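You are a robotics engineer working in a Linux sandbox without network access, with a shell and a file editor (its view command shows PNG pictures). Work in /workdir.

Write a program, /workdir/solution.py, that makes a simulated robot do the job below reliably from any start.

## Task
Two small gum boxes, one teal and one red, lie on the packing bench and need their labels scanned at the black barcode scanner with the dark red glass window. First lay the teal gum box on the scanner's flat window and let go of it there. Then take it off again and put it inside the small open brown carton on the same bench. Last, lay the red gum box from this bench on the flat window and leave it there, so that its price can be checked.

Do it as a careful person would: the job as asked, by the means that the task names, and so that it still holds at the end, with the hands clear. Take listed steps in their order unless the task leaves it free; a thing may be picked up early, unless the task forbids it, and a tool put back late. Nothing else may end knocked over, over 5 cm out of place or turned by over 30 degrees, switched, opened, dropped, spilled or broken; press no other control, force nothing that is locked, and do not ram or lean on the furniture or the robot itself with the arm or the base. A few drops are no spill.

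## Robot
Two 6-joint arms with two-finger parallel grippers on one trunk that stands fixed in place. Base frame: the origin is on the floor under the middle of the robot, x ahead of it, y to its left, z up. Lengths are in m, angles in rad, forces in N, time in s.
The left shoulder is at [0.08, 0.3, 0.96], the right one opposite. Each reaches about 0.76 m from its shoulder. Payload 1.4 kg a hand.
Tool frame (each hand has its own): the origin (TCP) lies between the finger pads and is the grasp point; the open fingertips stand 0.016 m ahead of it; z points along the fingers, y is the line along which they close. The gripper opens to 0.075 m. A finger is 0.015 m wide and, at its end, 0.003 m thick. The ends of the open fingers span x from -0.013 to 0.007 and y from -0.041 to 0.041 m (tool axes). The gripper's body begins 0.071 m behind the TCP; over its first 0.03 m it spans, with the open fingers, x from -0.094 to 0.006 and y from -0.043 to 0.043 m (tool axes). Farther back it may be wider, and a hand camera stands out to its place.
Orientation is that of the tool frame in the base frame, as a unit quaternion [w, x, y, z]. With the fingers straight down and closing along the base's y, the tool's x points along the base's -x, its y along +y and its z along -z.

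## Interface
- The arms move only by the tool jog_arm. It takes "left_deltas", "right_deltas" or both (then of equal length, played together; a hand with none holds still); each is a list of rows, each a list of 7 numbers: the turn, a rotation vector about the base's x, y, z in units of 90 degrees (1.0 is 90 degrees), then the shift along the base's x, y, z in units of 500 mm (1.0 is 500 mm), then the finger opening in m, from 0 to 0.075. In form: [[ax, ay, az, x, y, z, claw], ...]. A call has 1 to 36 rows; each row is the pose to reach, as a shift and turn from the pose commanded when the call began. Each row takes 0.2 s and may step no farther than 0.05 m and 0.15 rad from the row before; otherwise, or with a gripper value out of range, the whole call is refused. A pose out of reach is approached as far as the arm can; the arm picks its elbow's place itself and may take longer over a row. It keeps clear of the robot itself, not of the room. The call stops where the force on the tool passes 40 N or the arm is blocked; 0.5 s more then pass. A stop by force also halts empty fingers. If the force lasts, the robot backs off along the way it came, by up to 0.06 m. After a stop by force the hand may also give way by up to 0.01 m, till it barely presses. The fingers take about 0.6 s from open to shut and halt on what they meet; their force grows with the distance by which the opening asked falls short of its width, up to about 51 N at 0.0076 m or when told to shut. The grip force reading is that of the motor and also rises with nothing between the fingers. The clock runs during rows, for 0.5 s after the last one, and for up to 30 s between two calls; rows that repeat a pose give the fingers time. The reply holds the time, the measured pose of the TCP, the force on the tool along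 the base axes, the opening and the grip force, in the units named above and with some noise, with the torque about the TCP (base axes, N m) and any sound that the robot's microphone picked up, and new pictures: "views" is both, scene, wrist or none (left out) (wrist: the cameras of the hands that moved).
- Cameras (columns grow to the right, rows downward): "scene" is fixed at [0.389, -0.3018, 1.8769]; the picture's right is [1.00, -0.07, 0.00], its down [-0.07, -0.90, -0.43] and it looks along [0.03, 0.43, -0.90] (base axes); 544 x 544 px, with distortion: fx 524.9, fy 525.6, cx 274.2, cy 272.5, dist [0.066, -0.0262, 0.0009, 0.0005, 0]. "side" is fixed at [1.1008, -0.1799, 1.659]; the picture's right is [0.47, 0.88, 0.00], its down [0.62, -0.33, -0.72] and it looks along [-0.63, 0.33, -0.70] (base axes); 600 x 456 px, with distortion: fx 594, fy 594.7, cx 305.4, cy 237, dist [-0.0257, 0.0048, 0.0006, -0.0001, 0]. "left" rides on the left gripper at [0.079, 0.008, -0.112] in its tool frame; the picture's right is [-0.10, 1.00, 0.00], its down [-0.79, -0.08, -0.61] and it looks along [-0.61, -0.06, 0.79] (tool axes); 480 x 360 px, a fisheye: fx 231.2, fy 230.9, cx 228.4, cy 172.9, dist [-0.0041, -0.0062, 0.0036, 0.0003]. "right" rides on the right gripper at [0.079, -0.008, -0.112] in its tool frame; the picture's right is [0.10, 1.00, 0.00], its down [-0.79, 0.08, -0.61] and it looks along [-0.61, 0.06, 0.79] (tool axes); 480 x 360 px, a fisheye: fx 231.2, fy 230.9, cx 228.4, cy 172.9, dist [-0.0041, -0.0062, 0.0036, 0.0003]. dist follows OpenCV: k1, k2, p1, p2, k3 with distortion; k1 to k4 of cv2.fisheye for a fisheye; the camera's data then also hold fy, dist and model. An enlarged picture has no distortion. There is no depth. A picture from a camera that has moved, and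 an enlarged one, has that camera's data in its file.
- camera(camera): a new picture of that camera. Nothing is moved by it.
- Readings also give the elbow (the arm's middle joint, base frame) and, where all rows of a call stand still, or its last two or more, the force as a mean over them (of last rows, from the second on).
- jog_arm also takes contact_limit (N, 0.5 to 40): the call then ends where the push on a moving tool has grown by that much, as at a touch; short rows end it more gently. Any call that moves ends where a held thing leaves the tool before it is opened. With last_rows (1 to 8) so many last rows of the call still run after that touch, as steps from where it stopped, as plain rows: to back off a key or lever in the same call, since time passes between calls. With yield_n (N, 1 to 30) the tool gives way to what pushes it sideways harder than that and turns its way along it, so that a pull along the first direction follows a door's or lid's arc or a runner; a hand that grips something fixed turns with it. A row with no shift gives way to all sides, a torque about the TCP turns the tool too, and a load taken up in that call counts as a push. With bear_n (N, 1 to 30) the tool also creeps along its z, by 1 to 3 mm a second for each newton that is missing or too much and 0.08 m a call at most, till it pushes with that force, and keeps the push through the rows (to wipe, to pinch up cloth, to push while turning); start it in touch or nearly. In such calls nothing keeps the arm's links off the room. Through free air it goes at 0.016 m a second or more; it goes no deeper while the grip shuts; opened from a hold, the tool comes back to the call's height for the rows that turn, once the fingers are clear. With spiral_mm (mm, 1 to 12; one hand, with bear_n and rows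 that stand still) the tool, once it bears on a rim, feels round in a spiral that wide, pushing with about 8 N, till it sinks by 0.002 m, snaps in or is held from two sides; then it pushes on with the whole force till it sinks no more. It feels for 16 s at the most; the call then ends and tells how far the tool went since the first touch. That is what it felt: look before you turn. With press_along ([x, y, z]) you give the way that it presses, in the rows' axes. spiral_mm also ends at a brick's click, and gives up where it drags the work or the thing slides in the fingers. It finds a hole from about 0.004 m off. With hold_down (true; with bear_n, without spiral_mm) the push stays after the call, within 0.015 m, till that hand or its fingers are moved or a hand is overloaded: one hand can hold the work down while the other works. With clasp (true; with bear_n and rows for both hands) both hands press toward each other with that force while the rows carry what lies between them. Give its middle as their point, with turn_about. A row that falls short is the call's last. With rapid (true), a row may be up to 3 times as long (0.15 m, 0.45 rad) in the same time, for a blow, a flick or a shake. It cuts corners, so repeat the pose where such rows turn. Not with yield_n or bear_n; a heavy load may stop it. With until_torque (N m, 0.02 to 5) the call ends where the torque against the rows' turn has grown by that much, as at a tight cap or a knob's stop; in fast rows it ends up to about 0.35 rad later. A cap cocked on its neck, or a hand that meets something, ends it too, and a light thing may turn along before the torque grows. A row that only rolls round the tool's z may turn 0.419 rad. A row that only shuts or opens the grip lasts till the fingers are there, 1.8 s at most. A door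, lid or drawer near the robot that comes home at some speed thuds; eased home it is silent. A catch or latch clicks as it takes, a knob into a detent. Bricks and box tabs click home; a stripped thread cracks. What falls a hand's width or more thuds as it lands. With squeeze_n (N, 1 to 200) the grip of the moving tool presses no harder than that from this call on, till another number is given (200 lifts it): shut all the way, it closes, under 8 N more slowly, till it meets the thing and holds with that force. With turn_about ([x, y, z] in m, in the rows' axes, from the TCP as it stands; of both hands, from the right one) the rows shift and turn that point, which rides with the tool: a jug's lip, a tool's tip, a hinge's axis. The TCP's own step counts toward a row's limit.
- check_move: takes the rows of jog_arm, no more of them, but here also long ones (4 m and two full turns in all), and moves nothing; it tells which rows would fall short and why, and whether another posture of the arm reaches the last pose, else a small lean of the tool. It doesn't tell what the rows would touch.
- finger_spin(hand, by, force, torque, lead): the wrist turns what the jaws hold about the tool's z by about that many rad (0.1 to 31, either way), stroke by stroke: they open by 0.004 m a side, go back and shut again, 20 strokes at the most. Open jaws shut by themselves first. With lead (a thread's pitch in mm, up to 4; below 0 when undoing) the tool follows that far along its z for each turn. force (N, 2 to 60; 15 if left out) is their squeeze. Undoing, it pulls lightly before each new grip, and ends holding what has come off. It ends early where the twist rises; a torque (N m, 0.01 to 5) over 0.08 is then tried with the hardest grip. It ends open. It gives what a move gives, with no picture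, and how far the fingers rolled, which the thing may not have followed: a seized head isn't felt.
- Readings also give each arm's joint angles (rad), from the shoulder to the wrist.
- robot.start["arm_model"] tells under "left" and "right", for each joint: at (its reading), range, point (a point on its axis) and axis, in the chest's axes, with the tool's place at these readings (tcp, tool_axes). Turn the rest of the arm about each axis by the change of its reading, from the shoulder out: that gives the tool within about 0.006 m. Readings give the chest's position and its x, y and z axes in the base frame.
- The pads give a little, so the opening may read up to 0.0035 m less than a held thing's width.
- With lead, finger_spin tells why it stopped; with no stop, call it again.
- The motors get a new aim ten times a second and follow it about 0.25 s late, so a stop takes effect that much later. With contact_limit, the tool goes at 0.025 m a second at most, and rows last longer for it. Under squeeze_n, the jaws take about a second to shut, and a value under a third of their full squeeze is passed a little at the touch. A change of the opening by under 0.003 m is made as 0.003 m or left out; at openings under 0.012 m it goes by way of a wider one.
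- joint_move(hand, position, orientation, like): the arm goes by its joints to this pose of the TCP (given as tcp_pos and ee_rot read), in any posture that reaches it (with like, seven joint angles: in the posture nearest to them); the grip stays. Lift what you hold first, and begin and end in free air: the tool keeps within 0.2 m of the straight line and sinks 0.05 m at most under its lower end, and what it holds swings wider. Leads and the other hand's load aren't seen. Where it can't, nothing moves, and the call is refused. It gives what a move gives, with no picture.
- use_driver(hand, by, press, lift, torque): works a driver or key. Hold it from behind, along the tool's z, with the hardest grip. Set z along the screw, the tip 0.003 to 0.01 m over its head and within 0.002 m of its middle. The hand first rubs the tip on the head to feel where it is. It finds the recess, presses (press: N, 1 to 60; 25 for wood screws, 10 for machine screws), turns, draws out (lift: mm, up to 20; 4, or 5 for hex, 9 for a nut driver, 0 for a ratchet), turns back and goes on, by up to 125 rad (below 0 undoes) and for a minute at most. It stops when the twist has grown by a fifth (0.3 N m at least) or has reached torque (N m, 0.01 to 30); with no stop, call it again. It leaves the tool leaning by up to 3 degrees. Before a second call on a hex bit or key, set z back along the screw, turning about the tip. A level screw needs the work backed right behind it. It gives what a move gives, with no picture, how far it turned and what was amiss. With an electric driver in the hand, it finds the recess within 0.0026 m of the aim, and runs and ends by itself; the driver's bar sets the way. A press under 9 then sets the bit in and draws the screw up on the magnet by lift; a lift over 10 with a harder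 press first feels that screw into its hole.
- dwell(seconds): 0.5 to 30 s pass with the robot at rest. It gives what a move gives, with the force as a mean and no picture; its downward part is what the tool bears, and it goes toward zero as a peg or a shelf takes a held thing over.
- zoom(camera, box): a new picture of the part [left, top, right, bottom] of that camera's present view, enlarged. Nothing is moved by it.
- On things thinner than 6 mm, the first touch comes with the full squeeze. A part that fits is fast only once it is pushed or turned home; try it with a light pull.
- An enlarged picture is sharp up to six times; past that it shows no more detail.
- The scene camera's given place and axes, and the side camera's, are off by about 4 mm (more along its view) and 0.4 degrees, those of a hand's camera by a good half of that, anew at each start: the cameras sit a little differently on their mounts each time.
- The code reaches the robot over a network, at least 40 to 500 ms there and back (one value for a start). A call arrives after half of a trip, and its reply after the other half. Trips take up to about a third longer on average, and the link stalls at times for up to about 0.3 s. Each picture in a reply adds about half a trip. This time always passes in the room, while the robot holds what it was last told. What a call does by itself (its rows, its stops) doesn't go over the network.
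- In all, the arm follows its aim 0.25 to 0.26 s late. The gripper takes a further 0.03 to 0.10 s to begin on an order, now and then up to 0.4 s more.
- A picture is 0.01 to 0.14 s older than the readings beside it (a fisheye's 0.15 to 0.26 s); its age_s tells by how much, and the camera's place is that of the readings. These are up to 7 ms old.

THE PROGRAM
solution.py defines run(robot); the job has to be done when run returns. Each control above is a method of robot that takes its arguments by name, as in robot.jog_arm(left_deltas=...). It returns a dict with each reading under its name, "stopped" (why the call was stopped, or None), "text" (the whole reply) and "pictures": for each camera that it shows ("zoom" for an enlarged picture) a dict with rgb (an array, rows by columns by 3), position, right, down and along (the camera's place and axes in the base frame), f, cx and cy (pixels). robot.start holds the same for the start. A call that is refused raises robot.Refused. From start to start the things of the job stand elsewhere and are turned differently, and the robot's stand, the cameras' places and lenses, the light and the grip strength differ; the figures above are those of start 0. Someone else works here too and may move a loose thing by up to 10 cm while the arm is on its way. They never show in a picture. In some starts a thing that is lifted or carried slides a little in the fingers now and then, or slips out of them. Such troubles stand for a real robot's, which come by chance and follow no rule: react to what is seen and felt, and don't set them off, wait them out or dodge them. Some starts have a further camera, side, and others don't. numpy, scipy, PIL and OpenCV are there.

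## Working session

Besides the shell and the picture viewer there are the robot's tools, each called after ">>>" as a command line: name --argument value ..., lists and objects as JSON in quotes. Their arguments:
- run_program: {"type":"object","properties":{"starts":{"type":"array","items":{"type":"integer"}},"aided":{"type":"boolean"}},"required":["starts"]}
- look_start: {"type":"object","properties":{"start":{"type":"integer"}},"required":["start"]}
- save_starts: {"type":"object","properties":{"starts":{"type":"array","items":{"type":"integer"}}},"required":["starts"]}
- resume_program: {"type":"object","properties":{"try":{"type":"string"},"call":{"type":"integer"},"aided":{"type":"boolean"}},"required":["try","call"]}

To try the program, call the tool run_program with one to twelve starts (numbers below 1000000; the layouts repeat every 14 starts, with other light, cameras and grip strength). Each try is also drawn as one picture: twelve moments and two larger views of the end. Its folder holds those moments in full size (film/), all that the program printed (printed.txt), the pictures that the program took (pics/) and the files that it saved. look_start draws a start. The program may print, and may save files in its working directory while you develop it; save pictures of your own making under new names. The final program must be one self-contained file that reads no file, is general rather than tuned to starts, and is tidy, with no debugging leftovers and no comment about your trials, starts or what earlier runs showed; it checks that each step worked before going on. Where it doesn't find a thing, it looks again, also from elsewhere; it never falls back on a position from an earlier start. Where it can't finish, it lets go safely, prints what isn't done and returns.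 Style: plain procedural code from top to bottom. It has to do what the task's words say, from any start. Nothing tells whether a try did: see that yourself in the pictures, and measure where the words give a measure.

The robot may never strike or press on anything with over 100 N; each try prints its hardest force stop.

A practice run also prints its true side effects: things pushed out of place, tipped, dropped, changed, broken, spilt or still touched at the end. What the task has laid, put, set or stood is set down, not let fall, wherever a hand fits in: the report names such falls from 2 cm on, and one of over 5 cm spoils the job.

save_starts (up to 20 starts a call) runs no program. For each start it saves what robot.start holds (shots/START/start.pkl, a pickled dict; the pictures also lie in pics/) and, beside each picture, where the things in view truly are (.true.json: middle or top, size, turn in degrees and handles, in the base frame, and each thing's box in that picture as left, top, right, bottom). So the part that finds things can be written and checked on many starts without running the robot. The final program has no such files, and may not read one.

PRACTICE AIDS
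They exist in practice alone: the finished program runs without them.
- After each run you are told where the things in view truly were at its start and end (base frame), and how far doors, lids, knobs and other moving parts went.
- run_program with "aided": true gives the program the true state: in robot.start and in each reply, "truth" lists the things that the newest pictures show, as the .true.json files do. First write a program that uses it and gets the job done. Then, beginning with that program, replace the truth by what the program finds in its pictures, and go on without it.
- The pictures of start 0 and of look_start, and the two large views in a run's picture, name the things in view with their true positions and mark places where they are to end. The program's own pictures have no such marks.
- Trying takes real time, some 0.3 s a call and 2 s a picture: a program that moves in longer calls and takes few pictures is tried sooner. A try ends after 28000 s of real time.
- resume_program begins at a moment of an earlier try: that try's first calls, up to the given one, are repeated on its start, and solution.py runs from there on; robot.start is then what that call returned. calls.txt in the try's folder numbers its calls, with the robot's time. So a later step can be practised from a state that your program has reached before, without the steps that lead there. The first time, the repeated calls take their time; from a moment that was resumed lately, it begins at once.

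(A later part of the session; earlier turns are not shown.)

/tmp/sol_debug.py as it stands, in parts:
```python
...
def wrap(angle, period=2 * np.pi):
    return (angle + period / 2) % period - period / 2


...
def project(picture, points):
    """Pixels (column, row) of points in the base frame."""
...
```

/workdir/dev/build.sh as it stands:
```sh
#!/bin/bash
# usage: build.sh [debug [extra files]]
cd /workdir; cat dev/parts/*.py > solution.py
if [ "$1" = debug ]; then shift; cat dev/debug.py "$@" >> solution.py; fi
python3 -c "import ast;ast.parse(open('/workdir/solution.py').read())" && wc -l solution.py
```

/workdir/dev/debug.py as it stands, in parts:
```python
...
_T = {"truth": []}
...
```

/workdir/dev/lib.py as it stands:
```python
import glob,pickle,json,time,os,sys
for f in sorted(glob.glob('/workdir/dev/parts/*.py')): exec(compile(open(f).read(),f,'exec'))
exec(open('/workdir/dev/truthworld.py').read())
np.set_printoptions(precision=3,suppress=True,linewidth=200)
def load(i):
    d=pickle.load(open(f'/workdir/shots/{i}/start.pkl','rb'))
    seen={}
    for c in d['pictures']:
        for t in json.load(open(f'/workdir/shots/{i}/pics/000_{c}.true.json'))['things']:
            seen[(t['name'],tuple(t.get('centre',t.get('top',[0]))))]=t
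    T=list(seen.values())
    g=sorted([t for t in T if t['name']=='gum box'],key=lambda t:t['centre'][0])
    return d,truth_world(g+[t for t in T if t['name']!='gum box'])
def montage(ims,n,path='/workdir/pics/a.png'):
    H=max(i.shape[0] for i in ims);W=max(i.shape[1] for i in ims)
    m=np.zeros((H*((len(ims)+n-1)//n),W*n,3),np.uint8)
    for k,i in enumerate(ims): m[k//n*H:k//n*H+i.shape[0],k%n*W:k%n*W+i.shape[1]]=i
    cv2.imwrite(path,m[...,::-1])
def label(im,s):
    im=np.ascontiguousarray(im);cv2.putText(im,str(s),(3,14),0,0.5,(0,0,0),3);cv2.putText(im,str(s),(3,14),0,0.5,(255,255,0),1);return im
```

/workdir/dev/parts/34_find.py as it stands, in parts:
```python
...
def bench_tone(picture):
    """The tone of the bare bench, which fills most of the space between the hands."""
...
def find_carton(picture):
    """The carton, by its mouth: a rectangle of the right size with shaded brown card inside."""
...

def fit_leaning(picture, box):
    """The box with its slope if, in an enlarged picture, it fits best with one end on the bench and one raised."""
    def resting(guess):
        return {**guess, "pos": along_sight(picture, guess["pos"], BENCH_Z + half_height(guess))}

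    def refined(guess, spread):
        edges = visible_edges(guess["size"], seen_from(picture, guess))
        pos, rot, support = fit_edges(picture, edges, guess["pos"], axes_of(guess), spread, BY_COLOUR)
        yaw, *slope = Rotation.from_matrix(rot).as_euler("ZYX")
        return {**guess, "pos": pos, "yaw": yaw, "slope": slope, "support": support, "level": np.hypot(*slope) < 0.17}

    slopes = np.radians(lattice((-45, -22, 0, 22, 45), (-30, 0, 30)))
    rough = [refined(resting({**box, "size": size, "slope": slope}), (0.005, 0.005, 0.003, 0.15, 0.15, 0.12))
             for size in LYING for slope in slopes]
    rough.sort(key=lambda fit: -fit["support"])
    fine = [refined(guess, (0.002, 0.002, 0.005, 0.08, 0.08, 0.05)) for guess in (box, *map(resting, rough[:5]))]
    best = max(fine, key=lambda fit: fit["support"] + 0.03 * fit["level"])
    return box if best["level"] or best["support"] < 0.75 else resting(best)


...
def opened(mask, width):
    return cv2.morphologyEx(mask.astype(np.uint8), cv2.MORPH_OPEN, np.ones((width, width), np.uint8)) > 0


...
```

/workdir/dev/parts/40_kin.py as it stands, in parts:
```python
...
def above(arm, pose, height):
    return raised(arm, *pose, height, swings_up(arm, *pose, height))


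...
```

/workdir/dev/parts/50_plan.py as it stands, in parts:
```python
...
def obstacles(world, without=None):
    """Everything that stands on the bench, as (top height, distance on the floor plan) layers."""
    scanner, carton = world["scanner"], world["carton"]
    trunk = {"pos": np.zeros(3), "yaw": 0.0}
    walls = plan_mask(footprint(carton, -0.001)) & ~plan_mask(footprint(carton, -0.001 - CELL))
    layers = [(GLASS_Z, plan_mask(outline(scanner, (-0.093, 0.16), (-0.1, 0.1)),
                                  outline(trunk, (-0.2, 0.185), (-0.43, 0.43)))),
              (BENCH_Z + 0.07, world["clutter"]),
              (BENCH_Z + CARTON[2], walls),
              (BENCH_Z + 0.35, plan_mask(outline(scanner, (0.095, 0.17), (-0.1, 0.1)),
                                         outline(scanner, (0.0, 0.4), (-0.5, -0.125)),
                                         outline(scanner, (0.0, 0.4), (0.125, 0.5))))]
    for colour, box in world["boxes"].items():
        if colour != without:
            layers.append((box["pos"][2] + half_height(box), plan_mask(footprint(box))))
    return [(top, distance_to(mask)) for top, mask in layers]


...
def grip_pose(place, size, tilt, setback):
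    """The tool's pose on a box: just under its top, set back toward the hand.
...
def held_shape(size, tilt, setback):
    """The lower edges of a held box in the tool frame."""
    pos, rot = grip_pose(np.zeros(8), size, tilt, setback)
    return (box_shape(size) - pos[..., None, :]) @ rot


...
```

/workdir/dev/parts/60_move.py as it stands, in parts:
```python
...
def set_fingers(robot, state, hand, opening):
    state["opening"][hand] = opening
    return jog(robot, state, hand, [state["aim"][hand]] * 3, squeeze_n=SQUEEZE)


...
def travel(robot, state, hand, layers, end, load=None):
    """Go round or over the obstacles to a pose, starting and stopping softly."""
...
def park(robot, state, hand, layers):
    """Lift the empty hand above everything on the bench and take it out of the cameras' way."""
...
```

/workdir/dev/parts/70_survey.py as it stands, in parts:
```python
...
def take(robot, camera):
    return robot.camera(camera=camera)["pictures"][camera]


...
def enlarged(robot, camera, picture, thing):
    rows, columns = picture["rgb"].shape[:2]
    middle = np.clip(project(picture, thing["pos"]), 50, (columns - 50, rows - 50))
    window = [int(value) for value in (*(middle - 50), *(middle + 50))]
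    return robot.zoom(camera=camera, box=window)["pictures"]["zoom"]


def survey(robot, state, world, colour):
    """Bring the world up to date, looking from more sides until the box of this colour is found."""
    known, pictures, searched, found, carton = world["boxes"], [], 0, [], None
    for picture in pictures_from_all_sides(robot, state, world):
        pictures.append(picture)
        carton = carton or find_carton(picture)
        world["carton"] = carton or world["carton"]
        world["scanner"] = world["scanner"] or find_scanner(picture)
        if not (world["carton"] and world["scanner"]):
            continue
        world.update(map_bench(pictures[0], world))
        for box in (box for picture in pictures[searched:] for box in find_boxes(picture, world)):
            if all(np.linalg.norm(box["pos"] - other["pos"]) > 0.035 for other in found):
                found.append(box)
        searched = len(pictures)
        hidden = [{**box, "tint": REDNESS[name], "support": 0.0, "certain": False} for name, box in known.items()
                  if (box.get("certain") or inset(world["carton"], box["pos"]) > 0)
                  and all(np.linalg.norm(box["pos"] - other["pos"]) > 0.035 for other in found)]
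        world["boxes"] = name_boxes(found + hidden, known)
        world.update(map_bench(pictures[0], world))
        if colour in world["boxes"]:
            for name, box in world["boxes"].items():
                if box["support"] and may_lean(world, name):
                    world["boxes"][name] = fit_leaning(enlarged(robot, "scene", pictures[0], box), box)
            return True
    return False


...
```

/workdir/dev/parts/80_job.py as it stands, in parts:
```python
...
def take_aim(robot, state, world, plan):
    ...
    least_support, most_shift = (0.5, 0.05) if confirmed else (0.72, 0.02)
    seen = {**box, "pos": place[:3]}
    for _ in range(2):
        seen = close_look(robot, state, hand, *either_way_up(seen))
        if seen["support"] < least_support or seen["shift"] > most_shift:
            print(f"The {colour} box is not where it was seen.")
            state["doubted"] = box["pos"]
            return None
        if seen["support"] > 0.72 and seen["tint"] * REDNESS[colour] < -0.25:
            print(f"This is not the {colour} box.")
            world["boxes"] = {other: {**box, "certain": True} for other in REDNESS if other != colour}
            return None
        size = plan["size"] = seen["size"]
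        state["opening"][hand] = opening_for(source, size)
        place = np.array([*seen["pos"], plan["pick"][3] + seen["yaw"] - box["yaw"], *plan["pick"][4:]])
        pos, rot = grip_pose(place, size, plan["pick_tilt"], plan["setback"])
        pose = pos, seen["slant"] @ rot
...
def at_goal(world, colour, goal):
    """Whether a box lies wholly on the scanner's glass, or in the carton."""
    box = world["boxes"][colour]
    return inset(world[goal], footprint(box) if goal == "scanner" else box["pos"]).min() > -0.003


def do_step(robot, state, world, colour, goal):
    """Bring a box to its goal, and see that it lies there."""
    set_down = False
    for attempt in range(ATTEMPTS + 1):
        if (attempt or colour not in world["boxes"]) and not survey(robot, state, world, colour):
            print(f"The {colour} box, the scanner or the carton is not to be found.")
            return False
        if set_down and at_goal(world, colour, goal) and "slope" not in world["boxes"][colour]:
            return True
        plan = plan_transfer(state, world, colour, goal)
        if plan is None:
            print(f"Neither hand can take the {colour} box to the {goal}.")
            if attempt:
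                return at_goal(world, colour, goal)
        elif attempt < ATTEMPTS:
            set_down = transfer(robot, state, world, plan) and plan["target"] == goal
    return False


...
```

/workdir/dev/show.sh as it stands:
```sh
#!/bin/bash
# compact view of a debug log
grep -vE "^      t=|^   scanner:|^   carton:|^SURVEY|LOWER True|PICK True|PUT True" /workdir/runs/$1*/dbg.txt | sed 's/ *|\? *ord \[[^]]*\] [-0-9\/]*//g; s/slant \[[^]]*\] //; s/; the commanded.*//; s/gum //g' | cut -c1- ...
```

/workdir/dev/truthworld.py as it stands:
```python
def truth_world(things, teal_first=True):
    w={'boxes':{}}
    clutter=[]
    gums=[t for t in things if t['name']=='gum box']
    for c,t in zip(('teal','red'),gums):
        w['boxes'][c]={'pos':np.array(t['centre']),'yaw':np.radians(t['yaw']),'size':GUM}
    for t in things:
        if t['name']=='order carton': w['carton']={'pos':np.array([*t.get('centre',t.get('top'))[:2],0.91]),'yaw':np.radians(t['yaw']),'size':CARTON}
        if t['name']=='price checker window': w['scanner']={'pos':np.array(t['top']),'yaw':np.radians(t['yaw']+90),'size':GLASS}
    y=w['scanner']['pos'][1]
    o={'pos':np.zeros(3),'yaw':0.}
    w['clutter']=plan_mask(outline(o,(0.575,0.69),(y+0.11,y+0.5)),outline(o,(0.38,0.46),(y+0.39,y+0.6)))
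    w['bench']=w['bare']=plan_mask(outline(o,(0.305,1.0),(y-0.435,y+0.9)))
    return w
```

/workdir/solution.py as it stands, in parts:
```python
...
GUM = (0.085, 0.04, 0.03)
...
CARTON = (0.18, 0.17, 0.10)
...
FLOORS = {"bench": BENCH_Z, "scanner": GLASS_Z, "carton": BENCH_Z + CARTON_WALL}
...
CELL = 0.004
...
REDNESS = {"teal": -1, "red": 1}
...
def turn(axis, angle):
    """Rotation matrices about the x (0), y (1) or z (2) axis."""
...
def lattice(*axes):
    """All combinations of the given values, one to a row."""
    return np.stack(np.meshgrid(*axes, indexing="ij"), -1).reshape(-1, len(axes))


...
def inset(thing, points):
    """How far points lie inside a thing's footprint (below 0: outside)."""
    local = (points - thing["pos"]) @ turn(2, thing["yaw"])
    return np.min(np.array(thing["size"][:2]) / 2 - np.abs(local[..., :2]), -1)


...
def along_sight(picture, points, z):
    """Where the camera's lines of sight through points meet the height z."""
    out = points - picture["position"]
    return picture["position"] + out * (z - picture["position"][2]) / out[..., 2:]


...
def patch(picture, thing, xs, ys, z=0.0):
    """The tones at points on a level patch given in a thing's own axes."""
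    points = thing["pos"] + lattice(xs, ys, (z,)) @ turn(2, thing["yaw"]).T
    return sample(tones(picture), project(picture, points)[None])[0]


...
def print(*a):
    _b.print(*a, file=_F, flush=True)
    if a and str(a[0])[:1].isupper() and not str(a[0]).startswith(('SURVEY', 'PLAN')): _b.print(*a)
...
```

```bash
cd /workdir && python3 - <<'E'
def rep(p,a,b):
    s=open(p).read(); assert s.count(a)==1,(p,a); open(p,'w').write(s.replace(a,b))
rep('dev/parts/34_find.py','''def fit_leaning(picture, box):''','''def find_in_carton(picture, carton):
    """A box in the carton by its print alone, since a wall may hide its outline or prop it up."""
    xs, ys = (np.arange(0.012 - side / 2, side / 2 - 0.011, CELL) for side in CARTON[:2])
    inside = patch(picture, carton, xs, ys) - bench_tone(picture)
    printed = opened(inside[:, 2].reshape(len(xs), len(ys)) > 0.1, 3).ravel()
    if printed.sum() * CELL ** 2 < GUM[1] * GUM[2] / 2:
        return []
    on_mouth = carton["pos"] + turn(2, carton["yaw"]) @ lattice(xs, ys, (0.0,))[printed].mean(0)
    return [{"pos": along_sight(picture, on_mouth, FLOORS["carton"] + GUM[2] / 2), "yaw": carton["yaw"], "size": GUM,
             "tint": max(np.percentile(inside[printed, 1], (20, 80)), key=abs), "support": 0.0}]


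def fit_leaning(picture, box):''')
rep('dev/parts/70_survey.py','''                  if (box.get("certain") or inset(world["carton"], box["pos"]) > 0)
                  and all(np.linalg.norm(box["pos"] - other["pos"]) > 0.035 for other in found)]
''','''                  if box.get("certain") and all(np.linalg.norm(box["pos"] - other["pos"]) > 0.035 for other in found)]
        if all(inset(world["carton"], box["pos"]) < 0 for box in found + hidden):
            hidden += find_in_carton(pictures[0], world["carton"])
''')
rep('dev/parts/80_job.py','''seen["tint"] * REDNESS[colour] < -0.25''','''seen["tint"] * REDNESS[colour] < -0.4''')
rep('dev/parts/80_job.py','''    """Bring a box to its goal, and see that it lies there."""
''','''    """Bring a box to its goal, and see that it lies there. One that has slipped onto the glass is laid down afresh."""
''')
rep('dev/parts/80_job.py','''        if set_down and at_goal(world, colour, goal) and "slope" not in world["boxes"][colour]:
            return True
''','''        laid = set_down and "slope" not in world["boxes"][colour]
        if at_goal(world, colour, goal) and (laid or goal == "carton"):
            return True
''')
rep('dev/parts/80_job.py','''            if attempt:
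                return at_goal(world, colour, goal)
''','''            if attempt:
                break
''')
rep('dev/parts/80_job.py','''and plan["target"] == goal
    return False
''','''and plan["target"] == goal
    return at_goal(world, colour, goal)
''')
rep('dev/parts/50_plan.py','''    """Everything that stands on the bench, as (top height, distance on the floor plan) layers."""
''','''    """Everything that stands on the bench, as (top height, distance on the floor plan) layers.

    The robot's own stand counts too, and so do the scanner's tower and the room to both sides of it,
    which is kept for the bench's other machines."""
''')
E
dev/build.sh; awk 'length>120' solution.py; cat > /tmp/t4.py <<'E'
exec(open('/workdir/dev/lib.py').read())
for f in sorted(glob.glob('/workdir/runs/02[45]*/log.pkl')):
    L=[e for e in pickle.load(open(f,'rb')) if e['cam']=='scene']
    out=[]
    for e in (L[0],L[-1]):
        c=find_carton(e['pic']); out.append([(b['pos'].round(3),round(float(b['tint']),2)) for b in find_in_carton(e['pic'],c)])
    print(f.split('/')[3],out,[t['centre'] for t in e['truth'] if t['name']=='gum box'][:1])
E
python3 /tmp/t4.py
```

```text
1176 solution.py
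024_start200 [[], [(array([ 0.439, -0.274,  0.878]), -0.52)]] [[0.439, -0.268, 0.879]]
024_start201 [[], [(array([ 0.411, -0.171,  0.878]), -0.45)]] [[0.417, -0.172, 0.879]]
024_start202 [[], [(array([ 0.504, -0.022,  0.878]), -0.5)]] [[0.502, -0.026, 0.879]]
024_start203 [[], [(array([ 0.557, -0.143,  0.878]), -0.59)]] [[0.553, -0.142, 0.879]]
024_start204 [[], [(array([ 0.476, -0.064,  0.878]), -0.25)]] [[0.477, -0.062, 0.879]]
024_start205 [[], [(array([ 0.379, -0.152,  0.878]), -0.51)]] [[0.39, -0.16, 0.879]]
024_start206 [[], [(array([ 0.507, -0.146,  0.878]), -0.36)]] [[0.509, -0.143, 0.879]]
024_start207 [[], [(array([ 0.45 , -0.176,  0.878]), -0.28)]] [[0.45, -0.172, 0.879]]
024_start208 [[], [(array([ 0.519, -0.091,  0.878]), -0.49)]] [[0.511, -0.093, 0.879]]
024_start209 [[], [(array([ 0.449, -0.14 ,  0.878]), -0.4)]] [[0.45, -0.141, 0.879]]
024_start210 [[], [(array([ 0.519, -0.028,  0.878]), -0.38)]] [[0.515, -0.029, 0.879]]
024_start211 [[], [(array([ 0.451, -0.065,  0.878]), -0.48)]] [[0.453, -0.07, 0.879]]
025_start212 [[], [(array([ 0.552, -0.125,  0.878]), -0.5)]] [[0.551, -0.131, 0.879]]
025_start213 [[], [(array([ 0.5  , -0.057,  0.878]), -0.57)]] [[0.498, -0.056, 0.884]]
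025_start214 [[], [(array([ 0.455, -0.205,  0.878]), -0.22)]] [[0.442, -0.217, 0.879]]
025_start215 [[], [(array([ 0.422, -0.169,  0.878]), -0.61)]] [[0.425, -0.164, 0.879]]
025_start216 [[], [(array([ 0.509, -0.069,  0.878]), -0.21)]] [[0.51, -0.073, 0.879]]
025_start217 [[], [(array([ 0.553, -0.146,  0.878]), -0.46)]] [[0.555, -0.142, 0.879]]
```

```bash
cd /workdir && cat > dev/exp_drop.py <<'E'

# experiment: the box is let fall once on its way into the carton, over or near the rim
_put = put; _D = {"n": 0}
def put(robot, state, world, plan, name, place, tilt):
    if name == "carton" and not _D["n"]:
        _D["n"] = 1; hand = plan["hand"]; c = world["carton"]
        rng = np.random.default_rng(int(c["pos"][0] * 1e7))
        way = (plan["pick"][:3] - c["pos"]) * (1, 1, 0); way /= np.linalg.norm(way)
        d = rng.uniform(0.055, 0.115)
        p = place.copy(); p[:2] = (c["pos"] + d * way)[:2]
        pos, rot = grip_pose(p, plan["size"], tilt, plan["setback"])
        travel(robot, state, hand, obstacles(world, without=plan["colour"]), above(state["arms"][hand], (pos, rot), 0.135), held_shape(plan["size"], plan["pick_tilt"], plan["setback"]))
        set_fingers(robot, state, hand, 0.06); print(f"EXPERIMENT dropped at {d:.3f}")
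        return False
    return _put(robot, state, world, plan, name, place, tilt)
E
dev/build.sh debug dev/exp_drop.py
```

```text
1232 solution.py
```

>>> run_program --starts '[218,219,220,221,222,223,224,225,226,227]' --aided true

```text
start 218: the program ran to its end; ended at 227 s after 129 calls; force stops 0; side effects: none; picture: runs/026_start218/film.png
truly, at the start (base frame, m): gum box middle [0.382, 0.116, 0.875], turned -18.0 degrees; price checker window top [0.772, 0.285, 0.9], turned -86.0 degrees; order carton top [0.481, -0.055, 0.863], turned -111.0 degrees; gum box middle [0.435, 0.264, 0.875], turned 105.0 degrees; order carton middle [0.481, -0.055, 0.91], turned -111.0 degrees; turkish delight box middle [0.63, 0.48, 0.88], turned -90.0 degrees
truly, at the end (base frame, m): gum box middle [0.491, -0.028, 0.879], turned -19.0 degrees; price checker window top [0.772, 0.285, 0.9], turned -86.0 degrees; order carton top [0.481, -0.055, 0.863], turned -111.0 degrees; gum box middle [0.766, 0.284, 0.915], turned 179.0 degrees; biscuit pack middle [0.42, 0.75, 0.891], turned -90.0 degrees; turkish delight box middle [0.63, 0.48, 0.88], turned -90.0 degrees
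truly, parts that move: date coder power switch turns from 0 (shut) to 90 (open) degrees: 0 at the start, 0 to 0 on the way, 0 at the end; tape feeder tape roll turns from 0 (shut) to 360 (open) degrees: 0 at the start, 0 to 0 on the way, 0 at the end; date coder lever turns from 42 (shut) to -3 (open) degrees: 42 at the start, 42 to 42 on the way, 42 at the end; tape feeder lever turns from 0 (shut) to 70 (open) degrees: -0 at the start, -0 to -0 on the way, -0 at the end
The teal box lies on the scanner.
The left hand stopped: stopped in row 7 (left hand): the held thing left the tool; the commanded pose is now the measured one
EXPERIMENT dropped at 0.067
The teal box lies in the carton.
The red box lies on the scanner.

start 219: the program ran to its end; ended at 354 s after 159 calls; force stops 0; side effects: none; picture: runs/026_start219/film.png
truly, at the start (base frame, m): gum box middle [0.359, 0.058, 0.875], turned -23.0 degrees; price checker window top [0.772, 0.185, 0.9], turned -86.0 degrees; order carton top [0.388, -0.157, 0.863], turned -2.0 degrees; gum box middle [0.516, 0.032, 0.875], turned 169.0 degrees; order carton middle [0.388, -0.157, 0.91], turned -2.0 degrees; turkish delight box middle [0.63, 0.38, 0.88], turned -90.0 degrees; biscuit pack middle [0.42, 0.65, 0.891], turned -90.0 degrees; turkish delight box middle [0.63, 0.58, 0.88], turned -90.0 degrees; date coder power switch middle [0.803, 0.41, 0.886], turned to 0.0 degrees (shut 0.0, open 90.0)
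truly, at the end (base frame, m): gum box middle [0.392, -0.173, 0.879], turned 90.0 degrees; price checker window top [0.772, 0.185, 0.9], turned -86.0 degrees; order carton top [0.388, -0.158, 0.863], turned -2.0 degrees; gum box middle [0.772, 0.187, 0.915], turned 175.0 degrees; biscuit pack middle [0.42, 0.65, 0.891], turned -90.0 degrees; order carton middle [0.388, -0.158, 0.91], turned -2.0 degrees; turkish delight box middle [0.63, 0.38, 0.88], turned -90.0 degrees; turkish delight box middle [0.63, 0.58, 0.88], turned -90.0 degrees; hazelnut spread tub middle [0.42, 0.85, 0.88], turned -90.0 degrees
truly, parts that move: date coder power switch turns from 0 (shut) to 90 (open) degrees: 0 at the start, 0 to 0 on the way, 0 at the end; tape feeder tape roll turns from 0 (shut) to 360 (open) degrees: 0 at the start, 0 to 0 on the way, 0 at the end; date coder lever turns from 42 (shut) to -3 (open) degrees: 42 at the start, 42 to 42 on the way, 42 at the end; tape feeder lever turns from 0 (shut) to 70 (open) degrees: -0 at the start, -0 to -0 on the way, -0 at the end
The teal box lies on the scanner.
The right hand stopped: stopped in row 7 (right hand): the held thing left the tool; the commanded pose is now the measured one
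EXPERIMENT dropped at 0.103
The teal box lies in the carton.
The red box lies on the scanner.

start 220: the program ran to its end; ended at 228 s after 108 calls; force stops 0; side effects: none; picture: runs/026_start220/film.png
truly, at the start (base frame, m): gum box middle [0.365, 0.102, 0.875], turned 112.0 degrees; price checker window top [0.772, 0.185, 0.9], turned -86.0 degrees; order carton top [0.514, -0.131, 0.863], turned -16.0 degrees; gum box middle [0.548, 0.124, 0.875], turned 6.0 degrees; order carton middle [0.514, -0.131, 0.91], turned -16.0 degrees; turkish delight box middle [0.63, 0.38, 0.88], turned -90.0 degrees; biscuit pack middle [0.42, 0.65, 0.891], turned -90.0 degrees; turkish delight box middle [0.63, 0.58, 0.88], turned -90.0 degrees; date coder power switch middle [0.803, 0.41, 0.886], turned to 0.0 degrees (shut 0.0, open 90.0)
truly, at the end (base frame, m): gum box middle [0.44, -0.15, 0.884], turned 75.0 degrees; price checker window top [0.772, 0.185, 0.9], turned -86.0 degrees; order carton top [0.514, -0.131, 0.863], turned -16.0 degrees; gum box middle [0.771, 0.193, 0.915], turned -7.0 degrees; biscuit pack middle [0.42, 0.65, 0.891], turned -90.0 degrees; turkish delight box middle [0.63, 0.38, 0.88], turned -90.0 degrees; turkish delight box middle [0.63, 0.58, 0.88], turned -90.0 degrees; order carton middle [0.514, -0.131, 0.91], turned -16.0 degrees; hazelnut spread tub middle [0.42, 0.85, 0.88], turned -90.0 degrees
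truly, parts that move: date coder power switch turns from 0 (shut) to 90 (open) degrees: 0 at the start, 0 to 0 on the way, 0 at the end; tape feeder tape roll turns from 0 (shut) to 360 (open) degrees: 0 at the start, 0 to 0 on the way, 0 at the end; tape feeder lever turns from 0 (shut) to 70 (open) degrees: -0 at the start, -0 to -0 on the way, -0 at the end; date coder lever turns from 42 (shut) to -3 (open) degrees: 42 at the start, 42 to 42 on the way, 42 at the end
The teal box lies on the scanner.
The teal box is not where it was seen.
EXPERIMENT dropped at 0.077
The teal box lies in the carton.
The red box lies on the scanner.

start 221: the program ran to its end; ended at 260 s after 116 calls; force stops 0; side effects: bench gum doesn't lie flat; picture: runs/026_start221/film.png
truly, at the start (base frame, m): gum box middle [0.378, 0.067, 0.875], turned 123.0 degrees; price checker window top [0.772, 0.185, 0.9], turned -86.0 degrees; order carton top [0.454, -0.165, 0.863], turned 160.0 degrees; gum box middle [0.534, 0.073, 0.875], turned -114.0 degrees; turkish delight box middle [0.63, 0.38, 0.88], turned -90.0 degrees; order carton middle [0.454, -0.165, 0.91], turned 160.0 degrees; biscuit pack middle [0.42, 0.65, 0.891], turned -90.0 degrees; turkish delight box middle [0.63, 0.58, 0.88], turned -90.0 degrees; date coder power switch middle [0.803, 0.41, 0.886], turned to 0.0 degrees (shut 0.0, open 90.0)
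truly, at the end (base frame, m): gum box middle [0.411, -0.1, 0.909], turned 61.0 degrees; price checker window top [0.772, 0.185, 0.9], turned -86.0 degrees; order carton top [0.453, -0.165, 0.863], turned 160.0 degrees; gum box middle [0.771, 0.186, 0.915], turned -6.0 degrees; biscuit pack middle [0.42, 0.65, 0.891], turned -90.0 degrees; order carton middle [0.453, -0.165, 0.91], turned 160.0 degrees; turkish delight box middle [0.63, 0.38, 0.88], turned -90.0 degrees; turkish delight box middle [0.63, 0.58, 0.88], turned -90.0 degrees; hazelnut spread tub middle [0.42, 0.85, 0.88], turned -90.0 degrees
truly, parts that move: date coder power switch turns from 0 (shut) to 90 (open) degrees: 0 at the start, 0 to 0 on the way, 0 at the end; tape feeder tape roll turns from 0 (shut) to 360 (open) degrees: 0 at the start, 0 to 0 on the way, 0 at the end; date coder lever turns from 42 (shut) to -3 (open) degrees: 42 at the start, 42 to 42 on the way, 42 at the end; tape feeder lever turns from 0 (shut) to 70 (open) degrees: -0 at the start, -0 to -0 on the way, -0 at the end
The teal box is not where it was seen.
The teal box lies on the scanner.
EXPERIMENT dropped at 0.106
The teal box lies in the carton.
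The red box lies on the scanner.

start 222: the program ran to its end; ended at 284 s after 151 calls; force stops 0; side effects: none; picture: runs/026_start222/film.png
truly, at the start (base frame, m): gum box middle [0.34, 0.111, 0.875], turned 153.0 degrees; price checker window top [0.772, 0.235, 0.9], turned -86.0 degrees; order carton top [0.52, -0.093, 0.863], turned -90.0 degrees; gum box middle [0.473, 0.183, 0.875], turned -165.0 degrees; order carton middle [0.52, -0.093, 0.91], turned -90.0 degrees; turkish delight box middle [0.63, 0.43, 0.88], turned -90.0 degrees; biscuit pack middle [0.42, 0.7, 0.891], turned -90.0 degrees; turkish delight box middle [0.63, 0.63, 0.88], turned -90.0 degrees; date coder power switch middle [0.803, 0.46, 0.886], turned to 0.0 degrees (shut 0.0, open 90.0)
truly, at the end (base frame, m): gum box middle [0.464, -0.018, 0.975], turned 0.0 degrees; price checker window top [0.772, 0.235, 0.9], turned -86.0 degrees; order carton top [0.52, -0.093, 0.863], turned -90.0 degrees; gum box middle [0.765, 0.24, 0.915], turned -180.0 degrees; biscuit pack middle [0.42, 0.7, 0.891], turned -90.0 degrees; turkish delight box middle [0.63, 0.43, 0.88], turned -90.0 degrees; turkish delight box middle [0.63, 0.63, 0.88], turned -90.0 degrees
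truly, parts that move: date coder power switch turns from 0 (shut) to 90 (open) degrees: 0 at the start, 0 to 0 on the way, 0 at the end; tape feeder tape roll turns from 0 (shut) to 360 (open) degrees: 0 at the start, 0 to 0 on the way, 0 at the end; date coder lever turns from 42 (shut) to -3 (open) degrees: 42 at the start, 42 to 42 on the way, 42 at the end; tape feeder lever turns from 0 (shut) to 70 (open) degrees: -0 at the start, -0 to -0 on the way, -0 at the end
The left hand stopped: stopped in row 7 (left hand): the held thing left the tool; the commanded pose is now the measured one
The teal box lies on the scanner.
EXPERIMENT dropped at 0.082
The teal box lies in the carton.
The red box lies on the scanner.

start 223: the program ran to its end; ended at 307 s after 137 calls; force stops 0; side effects: none; picture: runs/026_start223/film.png
truly, at the start (base frame, m): gum box middle [0.352, 0.071, 0.875], turned 173.0 degrees; price checker window top [0.772, 0.185, 0.9], turned -86.0 degrees; order carton top [0.449, -0.143, 0.863], turned -162.0 degrees; gum box middle [0.45, 0.157, 0.875], turned -136.0 degrees; order carton middle [0.449, -0.143, 0.91], turned -162.0 degrees; turkish delight box middle [0.63, 0.38, 0.88], turned -90.0 degrees; biscuit pack middle [0.42, 0.65, 0.891], turned -90.0 degrees; turkish delight box middle [0.63, 0.58, 0.88], turned -90.0 degrees; date coder power switch middle [0.803, 0.41, 0.886], turned to 0.0 degrees (shut 0.0, open 90.0)
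truly, at the end (base frame, m): gum box middle [0.441, -0.096, 0.879], turned -161.0 degrees; price checker window top [0.772, 0.185, 0.9], turned -86.0 degrees; order carton top [0.449, -0.143, 0.863], turned -162.0 degrees; gum box middle [0.766, 0.189, 0.915], turned 173.0 degrees; biscuit pack middle [0.42, 0.65, 0.891], turned -90.0 degrees; order carton middle [0.449, -0.143, 0.91], turned -162.0 degrees; turkish delight box middle [0.63, 0.38, 0.88], turned -90.0 degrees; turkish delight box middle [0.63, 0.58, 0.88], turned -90.0 degrees; hazelnut spread tub middle [0.42, 0.85, 0.88], turned -90.0 degrees
truly, parts that move: date coder power switch turns from 0 (shut) to 90 (open) degrees: 0 at the start, 0 to 0 on the way, 0 at the end; tape feeder tape roll turns from 0 (shut) to 360 (open) degrees: 0 at the start, 0 to 0 on the way, 0 at the end; tape feeder lever turns from 0 (shut) to 70 (open) degrees: -0 at the start, -0 to -0 on the way, -0 at the end; date coder lever turns from 42 (shut) to -3 (open) degrees: 42 at the start, 42 to 42 on the way, 42 at the end
The teal box lies on the scanner.
The teal box is not where it was seen.
EXPERIMENT dropped at 0.074
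The teal box lies in the carton.
The red box lies on the scanner.

start 224: the program ran to its end; ended at 223 s after 117 calls; force stops 0; side effects: none; picture: runs/026_start224/film.png
truly, at the start (base frame, m): gum box middle [0.334, 0.095, 0.875], turned -61.0 degrees; price checker window top [0.772, 0.285, 0.9], turned -86.0 degrees; order carton top [0.534, -0.039, 0.863], turned -16.0 degrees; gum box middle [0.514, 0.197, 0.875], turned 127.0 degrees; turkish delight box middle [0.63, 0.48, 0.88], turned -90.0 degrees; order carton middle [0.534, -0.039, 0.91], turned -16.0 degrees; turkish delight box middle [0.63, 0.68, 0.88], turned -90.0 degrees
truly, at the end (base frame, m): gum box middle [0.487, 0.001, 0.879], turned 76.0 degrees; price checker window top [0.772, 0.285, 0.9], turned -86.0 degrees; order carton top [0.534, -0.039, 0.863], turned -16.0 degrees; gum box middle [0.768, 0.283, 0.915], turned 179.0 degrees; biscuit pack middle [0.42, 0.75, 0.891], turned -90.0 degrees; turkish delight box middle [0.63, 0.48, 0.88], turned -90.0 degrees
truly, parts that move: date coder power switch turns from 0 (shut) to 90 (open) degrees: 0 at the start, 0 to 0 on the way, 0 at the end; tape feeder tape roll turns from 0 (shut) to 360 (open) degrees: 0 at the start, 0 to 0 on the way, 0 at the end; tape feeder lever turns from 0 (shut) to 70 (open) degrees: -0 at the start, -0 to -0 on the way, -0 at the end; date coder lever turns from 42 (shut) to -3 (open) degrees: 42 at the start, 42 to 42 on the way, 42 at the end
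The teal box is not where it was seen.
The teal box lies on the scanner.
EXPERIMENT dropped at 0.065
The teal box lies in the carton.
The red box lies on the scanner.

start 225: the program ran to its end; ended at 290 s after 139 calls; force stops 0; side effects: none; picture: runs/026_start225/film.png
truly, at the start (base frame, m): gum box middle [0.38, 0.135, 0.875], turned -88.0 degrees; price checker window top [0.772, 0.285, 0.9], turned -86.0 degrees; order carton top [0.465, -0.072, 0.863], turned 90.0 degrees; gum box middle [0.569, 0.11, 0.875], turned 12.0 degrees; order carton middle [0.465, -0.072, 0.91], turned 90.0 degrees; turkish delight box middle [0.63, 0.48, 0.88], turned -90.0 degrees; turkish delight box middle [0.63, 0.68, 0.88], turned -90.0 degrees
truly, at the end (base frame, m): gum box middle [0.464, -0.062, 0.884], turned 3.0 degrees; price checker window top [0.772, 0.285, 0.9], turned -86.0 degrees; order carton top [0.465, -0.073, 0.863], turned 90.0 degrees; gum box middle [0.764, 0.285, 0.915], turned 2.0 degrees; biscuit pack middle [0.42, 0.75, 0.891], turned -90.0 degrees; turkish delight box middle [0.63, 0.48, 0.88], turned -90.0 degrees
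truly, parts that move: date coder power switch turns from 0 (shut) to 90 (open) degrees: 0 at the start, 0 to 0 on the way, 0 at the end; tape feeder tape roll turns from 0 (shut) to 360 (open) degrees: 0 at the start, 0 to 0 on the way, 0 at the end; tape feeder lever turns from 0 (shut) to 70 (open) degrees: -0 at the start, -0 to -0 on the way, -0 at the end; date coder lever turns from 42 (shut) to -3 (open) degrees: 42 at the start, 42 to 42 on the way, 42 at the end
The teal box lies on the scanner.
EXPERIMENT dropped at 0.104
The teal box lies in the carton.
The red box lies on the scanner.

start 226: the program ran to its end; ended at 205 s after 102 calls; force stops 0; side effects: none; picture: runs/026_start226/film.png
truly, at the start (base frame, m): gum box middle [0.384, 0.138, 0.875], turned -124.0 degrees; price checker window top [0.772, 0.185, 0.9], turned -86.0 degrees; order carton top [0.566, -0.133, 0.863], turned -167.0 degrees; gum box middle [0.525, 0.196, 0.875], turned 100.0 degrees; order carton middle [0.566, -0.133, 0.91], turned -167.0 degrees; turkish delight box middle [0.63, 0.38, 0.88], turned -90.0 degrees; biscuit pack middle [0.42, 0.65, 0.891], turned -90.0 degrees; turkish delight box middle [0.63, 0.58, 0.88], turned -90.0 degrees; date coder power switch middle [0.803, 0.41, 0.886], turned to 0.0 degrees (shut 0.0, open 90.0)
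truly, at the end (base frame, m): gum box middle [0.53, -0.096, 0.879], turned -172.0 degrees; price checker window top [0.772, 0.185, 0.9], turned -86.0 degrees; order carton top [0.566, -0.133, 0.863], turned -167.0 degrees; gum box middle [0.769, 0.183, 0.915], turned 176.0 degrees; biscuit pack middle [0.42, 0.65, 0.891], turned -90.0 degrees; turkish delight box middle [0.63, 0.38, 0.88], turned -90.0 degrees; turkish delight box middle [0.63, 0.58, 0.88], turned -90.0 degrees; hazelnut spread tub middle [0.42, 0.85, 0.88], turned -90.0 degrees
truly, parts that move: date coder power switch turns from 0 (shut) to 90 (open) degrees: 0 at the start, 0 to 0 on the way, 0 at the end; tape feeder tape roll turns from 0 (shut) to 360 (open) degrees: 0 at the start, 0 to 0 on the way, 0 at the end; date coder lever turns from 42 (shut) to -3 (open) degrees: 42 at the start, 42 to 42 on the way, 42 at the end; tape feeder lever turns from 0 (shut) to 70 (open) degrees: -0 at the start, -0 to -0 on the way, -0 at the end
The teal box lies on the scanner.
EXPERIMENT dropped at 0.071
The teal box lies in the carton.
The red box lies on the scanner.

start 227: the program ran to its end; ended at 302 s after 146 calls; force stops 0; side effects: none; picture: runs/026_start227/film.png
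truly, at the start (base frame, m): gum box middle [0.338, 0.059, 0.875], turned 65.0 degrees; price checker window top [0.772, 0.285, 0.9], turned -86.0 degrees; order carton top [0.55, -0.067, 0.863], turned -157.0 degrees; gum box middle [0.487, 0.186, 0.875], turned -62.0 degrees; order carton middle [0.55, -0.067, 0.91], turned -157.0 degrees; turkish delight box middle [0.63, 0.48, 0.88], turned -90.0 degrees; turkish delight box middle [0.63, 0.68, 0.88], turned -90.0 degrees
truly, at the end (base frame, m): gum box middle [0.539, -0.075, 0.879], turned -159.0 degrees; price checker window top [0.772, 0.285, 0.9], turned -86.0 degrees; order carton top [0.55, -0.067, 0.863], turned -157.0 degrees; gum box middle [0.764, 0.283, 0.915], turned 1.0 degrees; biscuit pack middle [0.42, 0.75, 0.891], turned -90.0 degrees; turkish delight box middle [0.63, 0.48, 0.88], turned -90.0 degrees
truly, parts that move: date coder power switch turns from 0 (shut) to 90 (open) degrees: 0 at the start, 0 to 0 on the way, 0 at the end; tape feeder tape roll turns from 0 (shut) to 360 (open) degrees: 0 at the start, 0 to 0 on the way, 0 at the end; tape feeder lever turns from 0 (shut) to 70 (open) degrees: -0 at the start, -0 to -0 on the way, -0 at the end; date coder lever turns from 42 (shut) to -3 (open) degrees: 42 at the start, 42 to 42 on the way, 42 at the end
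The teal box is not where it was seen.
The teal box lies on the scanner.
EXPERIMENT dropped at 0.096
The teal box lies in the carton.
The red box lies on the scanner.
```

```bash
cd /workdir && for s in 221 222 219; do echo == $s; dev/show.sh 026_start$s | awk '/lies on the scanner/{f=1} f' | head -32; done; cat > /tmp/t5.py <<'E'
exec(open('/workdir/dev/lib.py').read())
ims=[]
for s in (218,220,221,222,223,224,225,226):
    L=pickle.load(open(f'/workdir/runs/026_start{s}/log.pkl','rb'))
    e=[e for e in L if e['cam']=='scene'][-1]
    c=find_carton(e['pic']);u,v=project(e['pic'],c['pos']).astype(int)
    im=e['pic']['rgb'][max(v-75,0):v+75,max(u-75,0):u+75]
    ims.append(label(cv2.resize(im,None,fx=2.4,fy=2.4,interpolation=cv2.INTER_CUBIC),s))
montage(ims,4)
E
python3 /tmp/t5.py
```

```text
== 221
The teal box lies on the scanner.
PLAN teal left scanner->bench cost 8.2 s 0.024 pick -8/64 prsl [-0. -0.  0.  0.] put [400  40 875] 0/48
   LOOK #8 [781 184 911] 174 h0.03 s0.97 t-0.53 shift [2 4 0] 2  truth [770 187 915] 174/0 | [534  73 875] -114/0
   LOOK #9 [780 185 911] 175 h0.03 s0.97 t-0.53 shift [-1  1  0] 1  truth [770 187 915] 174/0 | [534  73 875] -114/0
   LOOK #10 [412  44 873] 1 h0.03 s0.95 t-0.60 shift [7 0 3] 1  truth [400  40 875] 180/0 | [534  73 875] -114/0
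   teal: [403  32 875] -0 h0.03 s0.90 t-0.53 
   red: [538  65 875] 66 h0.03 s0.87 t0.85 
   truth [400  40 875] 180/0 | [534  73 875] -114/0
PLAN teal right bench->carton cost 0.4 s 0.012 pick -0/8 prsl [0. 0. 0. 0.] put [ 454 -183  878] 70/8
   LOOK #12 [394  46 881] 1 h0.03 s0.95 t-0.62 shift [-9 13  6] 1  truth [400  40 875] 180/0 | [534  73 875] -114/0
   LOOK #13 [394  46 881] 1 h0.03 s0.95 t-0.58 shift [0 1 0] -0  truth [400  40 875] 180/0 | [534  73 875] -114/0
EXPERIMENT dropped at 0.106
   teal: [ 386 -126  878] 160 h0.03 s0.00 t-0.84 
   red: [538  65 875] 66 h0.03 s0.87 t0.85 
   truth [ 411 -100  909] 61/111 | [534  73 875] -114/0
The teal box lies in the carton.
PLAN red left bench->scanner cost 9.1 s 0.024 pick -114/48 prsl [-0. -0.  8.  8.] put [772 181 915] -5/64
   LOOK #15 [532  64 868] 65 h0.03 s0.92 t1.14 shift [-11  -5  -1] -1  truth [ 411 -100  909] 61/111 | [534  73 875] -114/0
   LOOK #16 [532  62 869] 65 h0.03 s0.94 t1.11 shift [ 0 -1  1] 0  truth [ 411 -100  909] 61/111 | [534  73 875] -114/0
   LOOK #17 [786 185 913] -5 h0.03 s0.94 t1.00 shift [10 -2  2] -0  truth [ 411 -100  909] 61/111 | [771 186 915] -6/0
   teal: [ 387 -125  878] 160 h0.03 s0.00 t-0.83 
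   red: [777 178 915] 175 h0.03 s0.91 t0.42 
   truth [ 411 -100  909] 61/111 | [771 186 915] -6/0
The red box lies on the scanner.
== 222
The teal box lies on the scanner.
PLAN teal left scanner->bench cost 7.0 s 0.024 pick 1/61 prsl [0. 0. 0. 0.] put [360  80 875] -90/48
   LOOK #12 [773 240 901] 0 h0.03 s0.97 t-0.52 shift [ 5  1 -7] -1  truth [762 241 915] -179/0 | [473 183 875] -165/0
   LOOK #13 [772 243 902] -0 h0.03 s0.97 t-0.52 shift [-1  3  1] -1  truth [762 241 915] -179/0 | [473 183 875] -165/0
   LOOK #14 [375  68 870] -90 h0.03 s0.93 t-0.54 shift [ 7 -8  6] -0  truth [372  68 875] 90/0 | [473 183 875] -165/0
   teal: [369  70 875] 91 h0.03 s0.86 t-0.09 
   red: [471 186 875] 15 h0.03 s0.88 t0.61 
   truth [372  68 875] 90/0 | [473 183 875] -165/0
PLAN teal right bench->carton cost 0.6 s 0.012 pick 91/16 prsl [0. 0. 0. 0.] put [507 -91 878] -1/16
   LOOK #16 [373  62 873] 91 h0.03 s0.88 t-0.54 shift [ 4 -8 -2] -0  truth [372  68 875] 90/0 | [473 183 875] -165/0
   LOOK #17 [374  61 875] 90 h0.03 s0.87 t-0.60 shift [ 1 -1  2] -1  truth [372  68 875] 90/0 | [473 183 875] -165/0
EXPERIMENT dropped at 0.082
   teal: [481 -26 878] 1 h0.03 s0.80 t-0.25 
   red: [472 186 875] 15 h0.03 s0.88 t0.62 
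   truth [464 -18 975] 0/0 | [473 183 875] -165/0
The teal box lies in the carton.
PLAN red left bench->scanner cost 3.0 s 0.024 pick 15/48 prsl [0. 0. 0. 0.] put [767 241 915] 0/61
   LOOK #20 [481 190 864] 14 h0.03 s0.95 t1.09 shift [1 9 1] -0  truth [464 -18 975] 0/0 | [473 183 875] -165/0
   LOOK #21 [481 190 864] 15 h0.03 s0.94 t1.09 shift [0 0 0] 1  truth [464 -18 975] 0/0 | [473 183 875] -165/0
   LOOK #22 [776 241 903] 0 h0.03 s0.92 t0.99 shift [ 1 -1  1] 0  truth [464 -18 975] 0/0 | [765 240 915] -180/0
   teal: [481 -26 878] 1 h0.03 s0.80 t-0.25 
   red: [765 243 915] -179 h0.03 s0.96 t1.12 
   truth [464 -18 975] 0/0 | [765 240 915] -180/0
The red box lies on the scanner.
== 219
The teal box lies on the scanner.
PLAN teal left scanner->bench cost 7.1 s 0.024 pick -4/61 prsl [-0. -0.  0.  0.] put [380  60 875] -75/48
   LOOK #5 [772 188 908] 174 h0.03 s0.95 t-0.55 shift [ 3 -7 -4] -2  truth [768 189 915] -5/0 | [516  32 875] 169/0
   LOOK #6 [773 188 907] 174 h0.03 s0.95 t-0.56 shift [1 0 0] -0  truth [768 189 915] -5/0 | [516  32 875] 169/0
   LOOK #7 [387  54 873] -75 h0.03 s0.90 t-0.59 shift [ 3 -8  3] -0  truth [389  53 875] -75/0 | [516  32 875] 169/0
   teal: [389  55 875] 105 h0.03 s0.87 t-0.50 
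   red: [516  35 875] 170 h0.03 s0.76 t-0.02 
   truth [389  53 875] -75/0 | [516  32 875] 169/0
PLAN teal right bench->carton cost 1.1 s 0.012 pick 105/8 prsl [0. 0. 0. 0.] put [ 378 -162  878] -2/8
   LOOK #9 [391  55 877] 105 h0.03 s0.93 t-0.67 shift [2 0 2] 0  truth [389  53 875] -75/0 | [516  32 875] 169/0
   LOOK #10 [391  55 877] 105 h0.03 s0.93 t-0.65 shift [0 0 0] -0  truth [389  53 875] -75/0 | [516  32 875] 169/0
The right hand stopped: stopped in row 7 (right hand): the held thing left the tool
   PICK False
   teal: [391  56 875] 105 h0.03 s0.88 t-0.53 
   red: [516  35 875] 170 h0.03 s0.76 t-0.02 
   truth [390  53 875] -76/0 | [516  32 875] 169/0
PLAN teal right bench->carton cost 1.3 s 0.012 pick 105/8 prsl [0. 0. 0. 0.] put [ 378 -162  878] -2/8
   LOOK #12 [393  53 877] 104 h0.03 s0.92 t-0.64 shift [ 0 -2  0] -1  truth [390  53 875] -76/0 | [516  32 875] 169/0
   LOOK #13 [393  54 877] 104 h0.03 s0.93 t-0.65 shift [0 0 1] -0  truth [390  53 875] -76/0 | [516  32 875] 169/0
EXPERIMENT dropped at 0.103
   teal: [394   8 875] 152 h0.03 s0.95 t-0.56 
   red: [516  35 875] 170 h0.03 s0.76 t-0.02 
   truth [393   8 875] 152/180 | [516  32 875] 169/0
PLAN teal right bench->carton cost 2.7 s 0.0 pick 152/8 prsl [ 0.  0. -8.  0.] put [ 388 -185  878] 88/8
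   LOOK #15 [395   9 876] 153 h0.03 s0.93 t-0.64 shift [-1  3 -2] 1  truth [393   8 875] 152/180 | [516  32 875] 169/0
   LOOK #16 [395  10 876] 153 h0.03 s0.93 t-0.64 shift [0 1 0] -0  truth [393   8 875] 152/180 | [516  32 875] 169/0
   LOOK #17 [ 393 -156  969] 87 h0.1 s0.67 t0.24 shift [3 8 8] -2  truth [ 385 -179 1001] 92/159 | [516  32 875] 169/0
   LOOK #18 [ 394 -176  878] 89 h0.03 s0.84 t-0.57 shift [ 2  0 -8] 1  truth [ 392 -173  879] 90/180 | [516  32 875] 169/0
   teal: [ 394 -171  878] 92 h0.03 s0.97 t-0.60 
   red: [516  35 875] 170 h0.03 s0.76 t-0.02 
   truth [ 392 -173  879] 90/180 | [516  32 875] 169/0
The teal box lies in the carton.
```

View /workdir/pics/a.png

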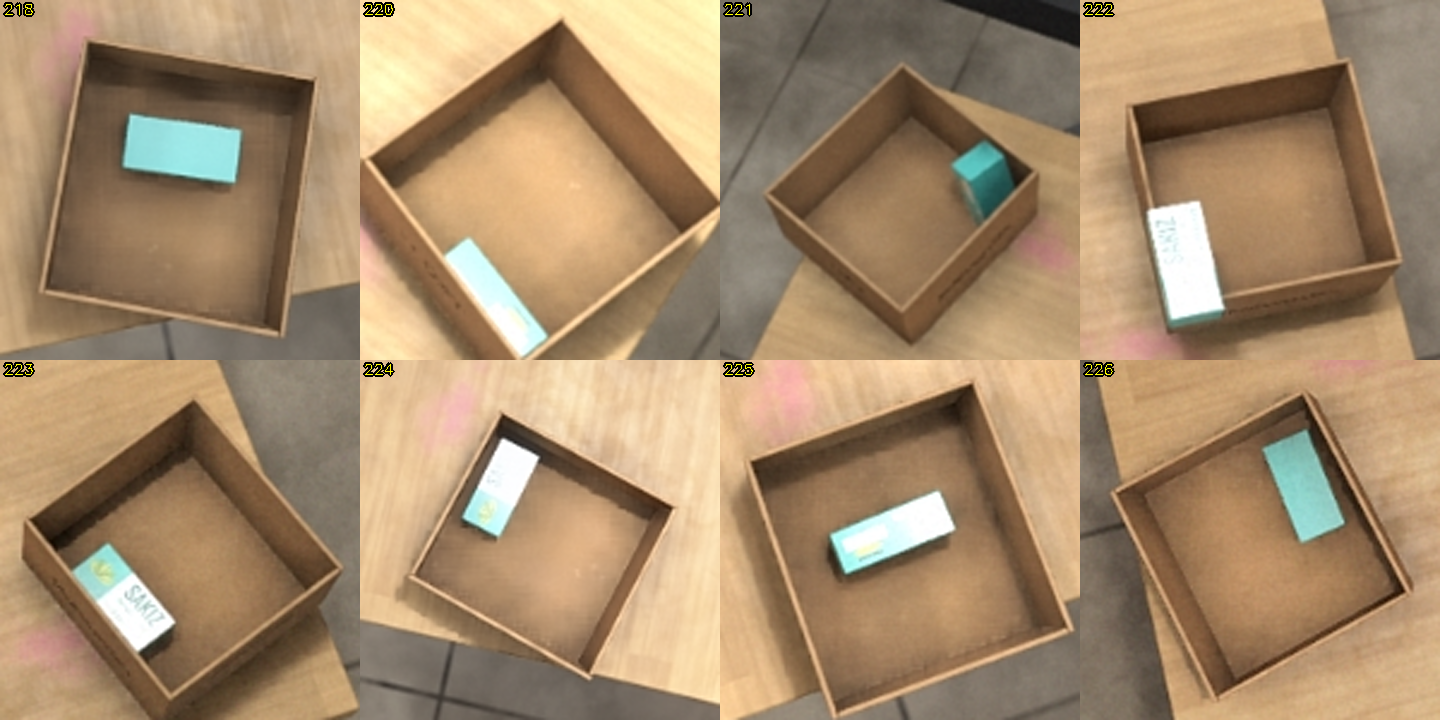

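```bash
cd /workdir && cat > dev/exp_rim.py <<'E'

# experiment: only teal -> carton, the box is let fall once with its middle over the rim
STEPS = (("teal", "carton"),)
_put = put; _D = {"n": 0}
def put(robot, state, world, plan, name, place, tilt):
    if name == "carton" and not _D["n"]:
        _D["n"] = 1; hand = plan["hand"]; c = world["carton"]
        rng = np.random.default_rng(int(robot.start["pictures"]["scene"]["f"] * 1000))
        way = (plan["pick"][:3] - c["pos"]) * (1, 1, 0); way /= np.linalg.norm(way)
        way = turn(2, rng.uniform(-0.5, 0.5)) @ way
        d = max(d for d in np.arange(0, 0.15, 0.001) if inset(c, c["pos"] + d * way) > 0) + rng.uniform(-0.028, 0.008)
        p = place.copy(); p[:2] = (c["pos"] + d * way)[:2]; p[3] = plan["pick"][3] + 0.5 * wrap(place[3] - plan["pick"][3])
        pos, rot = grip_pose(p, plan["size"], plan["pick_tilt"], plan["setback"])
        travel(robot, state, hand, obstacles(world, without=plan["colour"]), above(state["arms"][hand], (pos, rot), 0.14), held_shape(plan["size"], plan["pick_tilt"], plan["setback"]))
        set_fingers(robot, state, hand, 0.06); print(f"EXPERIMENT dropped at {d:.3f}")
        park(robot, state, hand, obstacles(world))
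        pic = take(robot, "scene"); T = _T["truth"]
        g = min((t for t in T if t["name"] == "gum box"), key=lambda t: np.linalg.norm(np.array(t["centre"]) - c["pos"]))
        z = enlarged(robot, "scene", pic, {"pos": np.array(g["centre"])})
        _pk.dump({"pic": pic, "zoom": z, "truth": g, "world": world}, open("fall.pkl", "wb"))
        print("Truth", g["centre"], g["yaw"], g.get("tilt"))
        if _STOP: raise StopIteration
        return False
    return _put(robot, state, world, plan, name, place, tilt)
_run2 = run
def run(robot):
    try: _run2(robot)
    except StopIteration: pass
_STOP = False
E
echo "_STOP = True" > /tmp/stop.py; dev/build.sh debug dev/exp_rim.py /tmp/stop.py
```

```text
1247 solution.py
```

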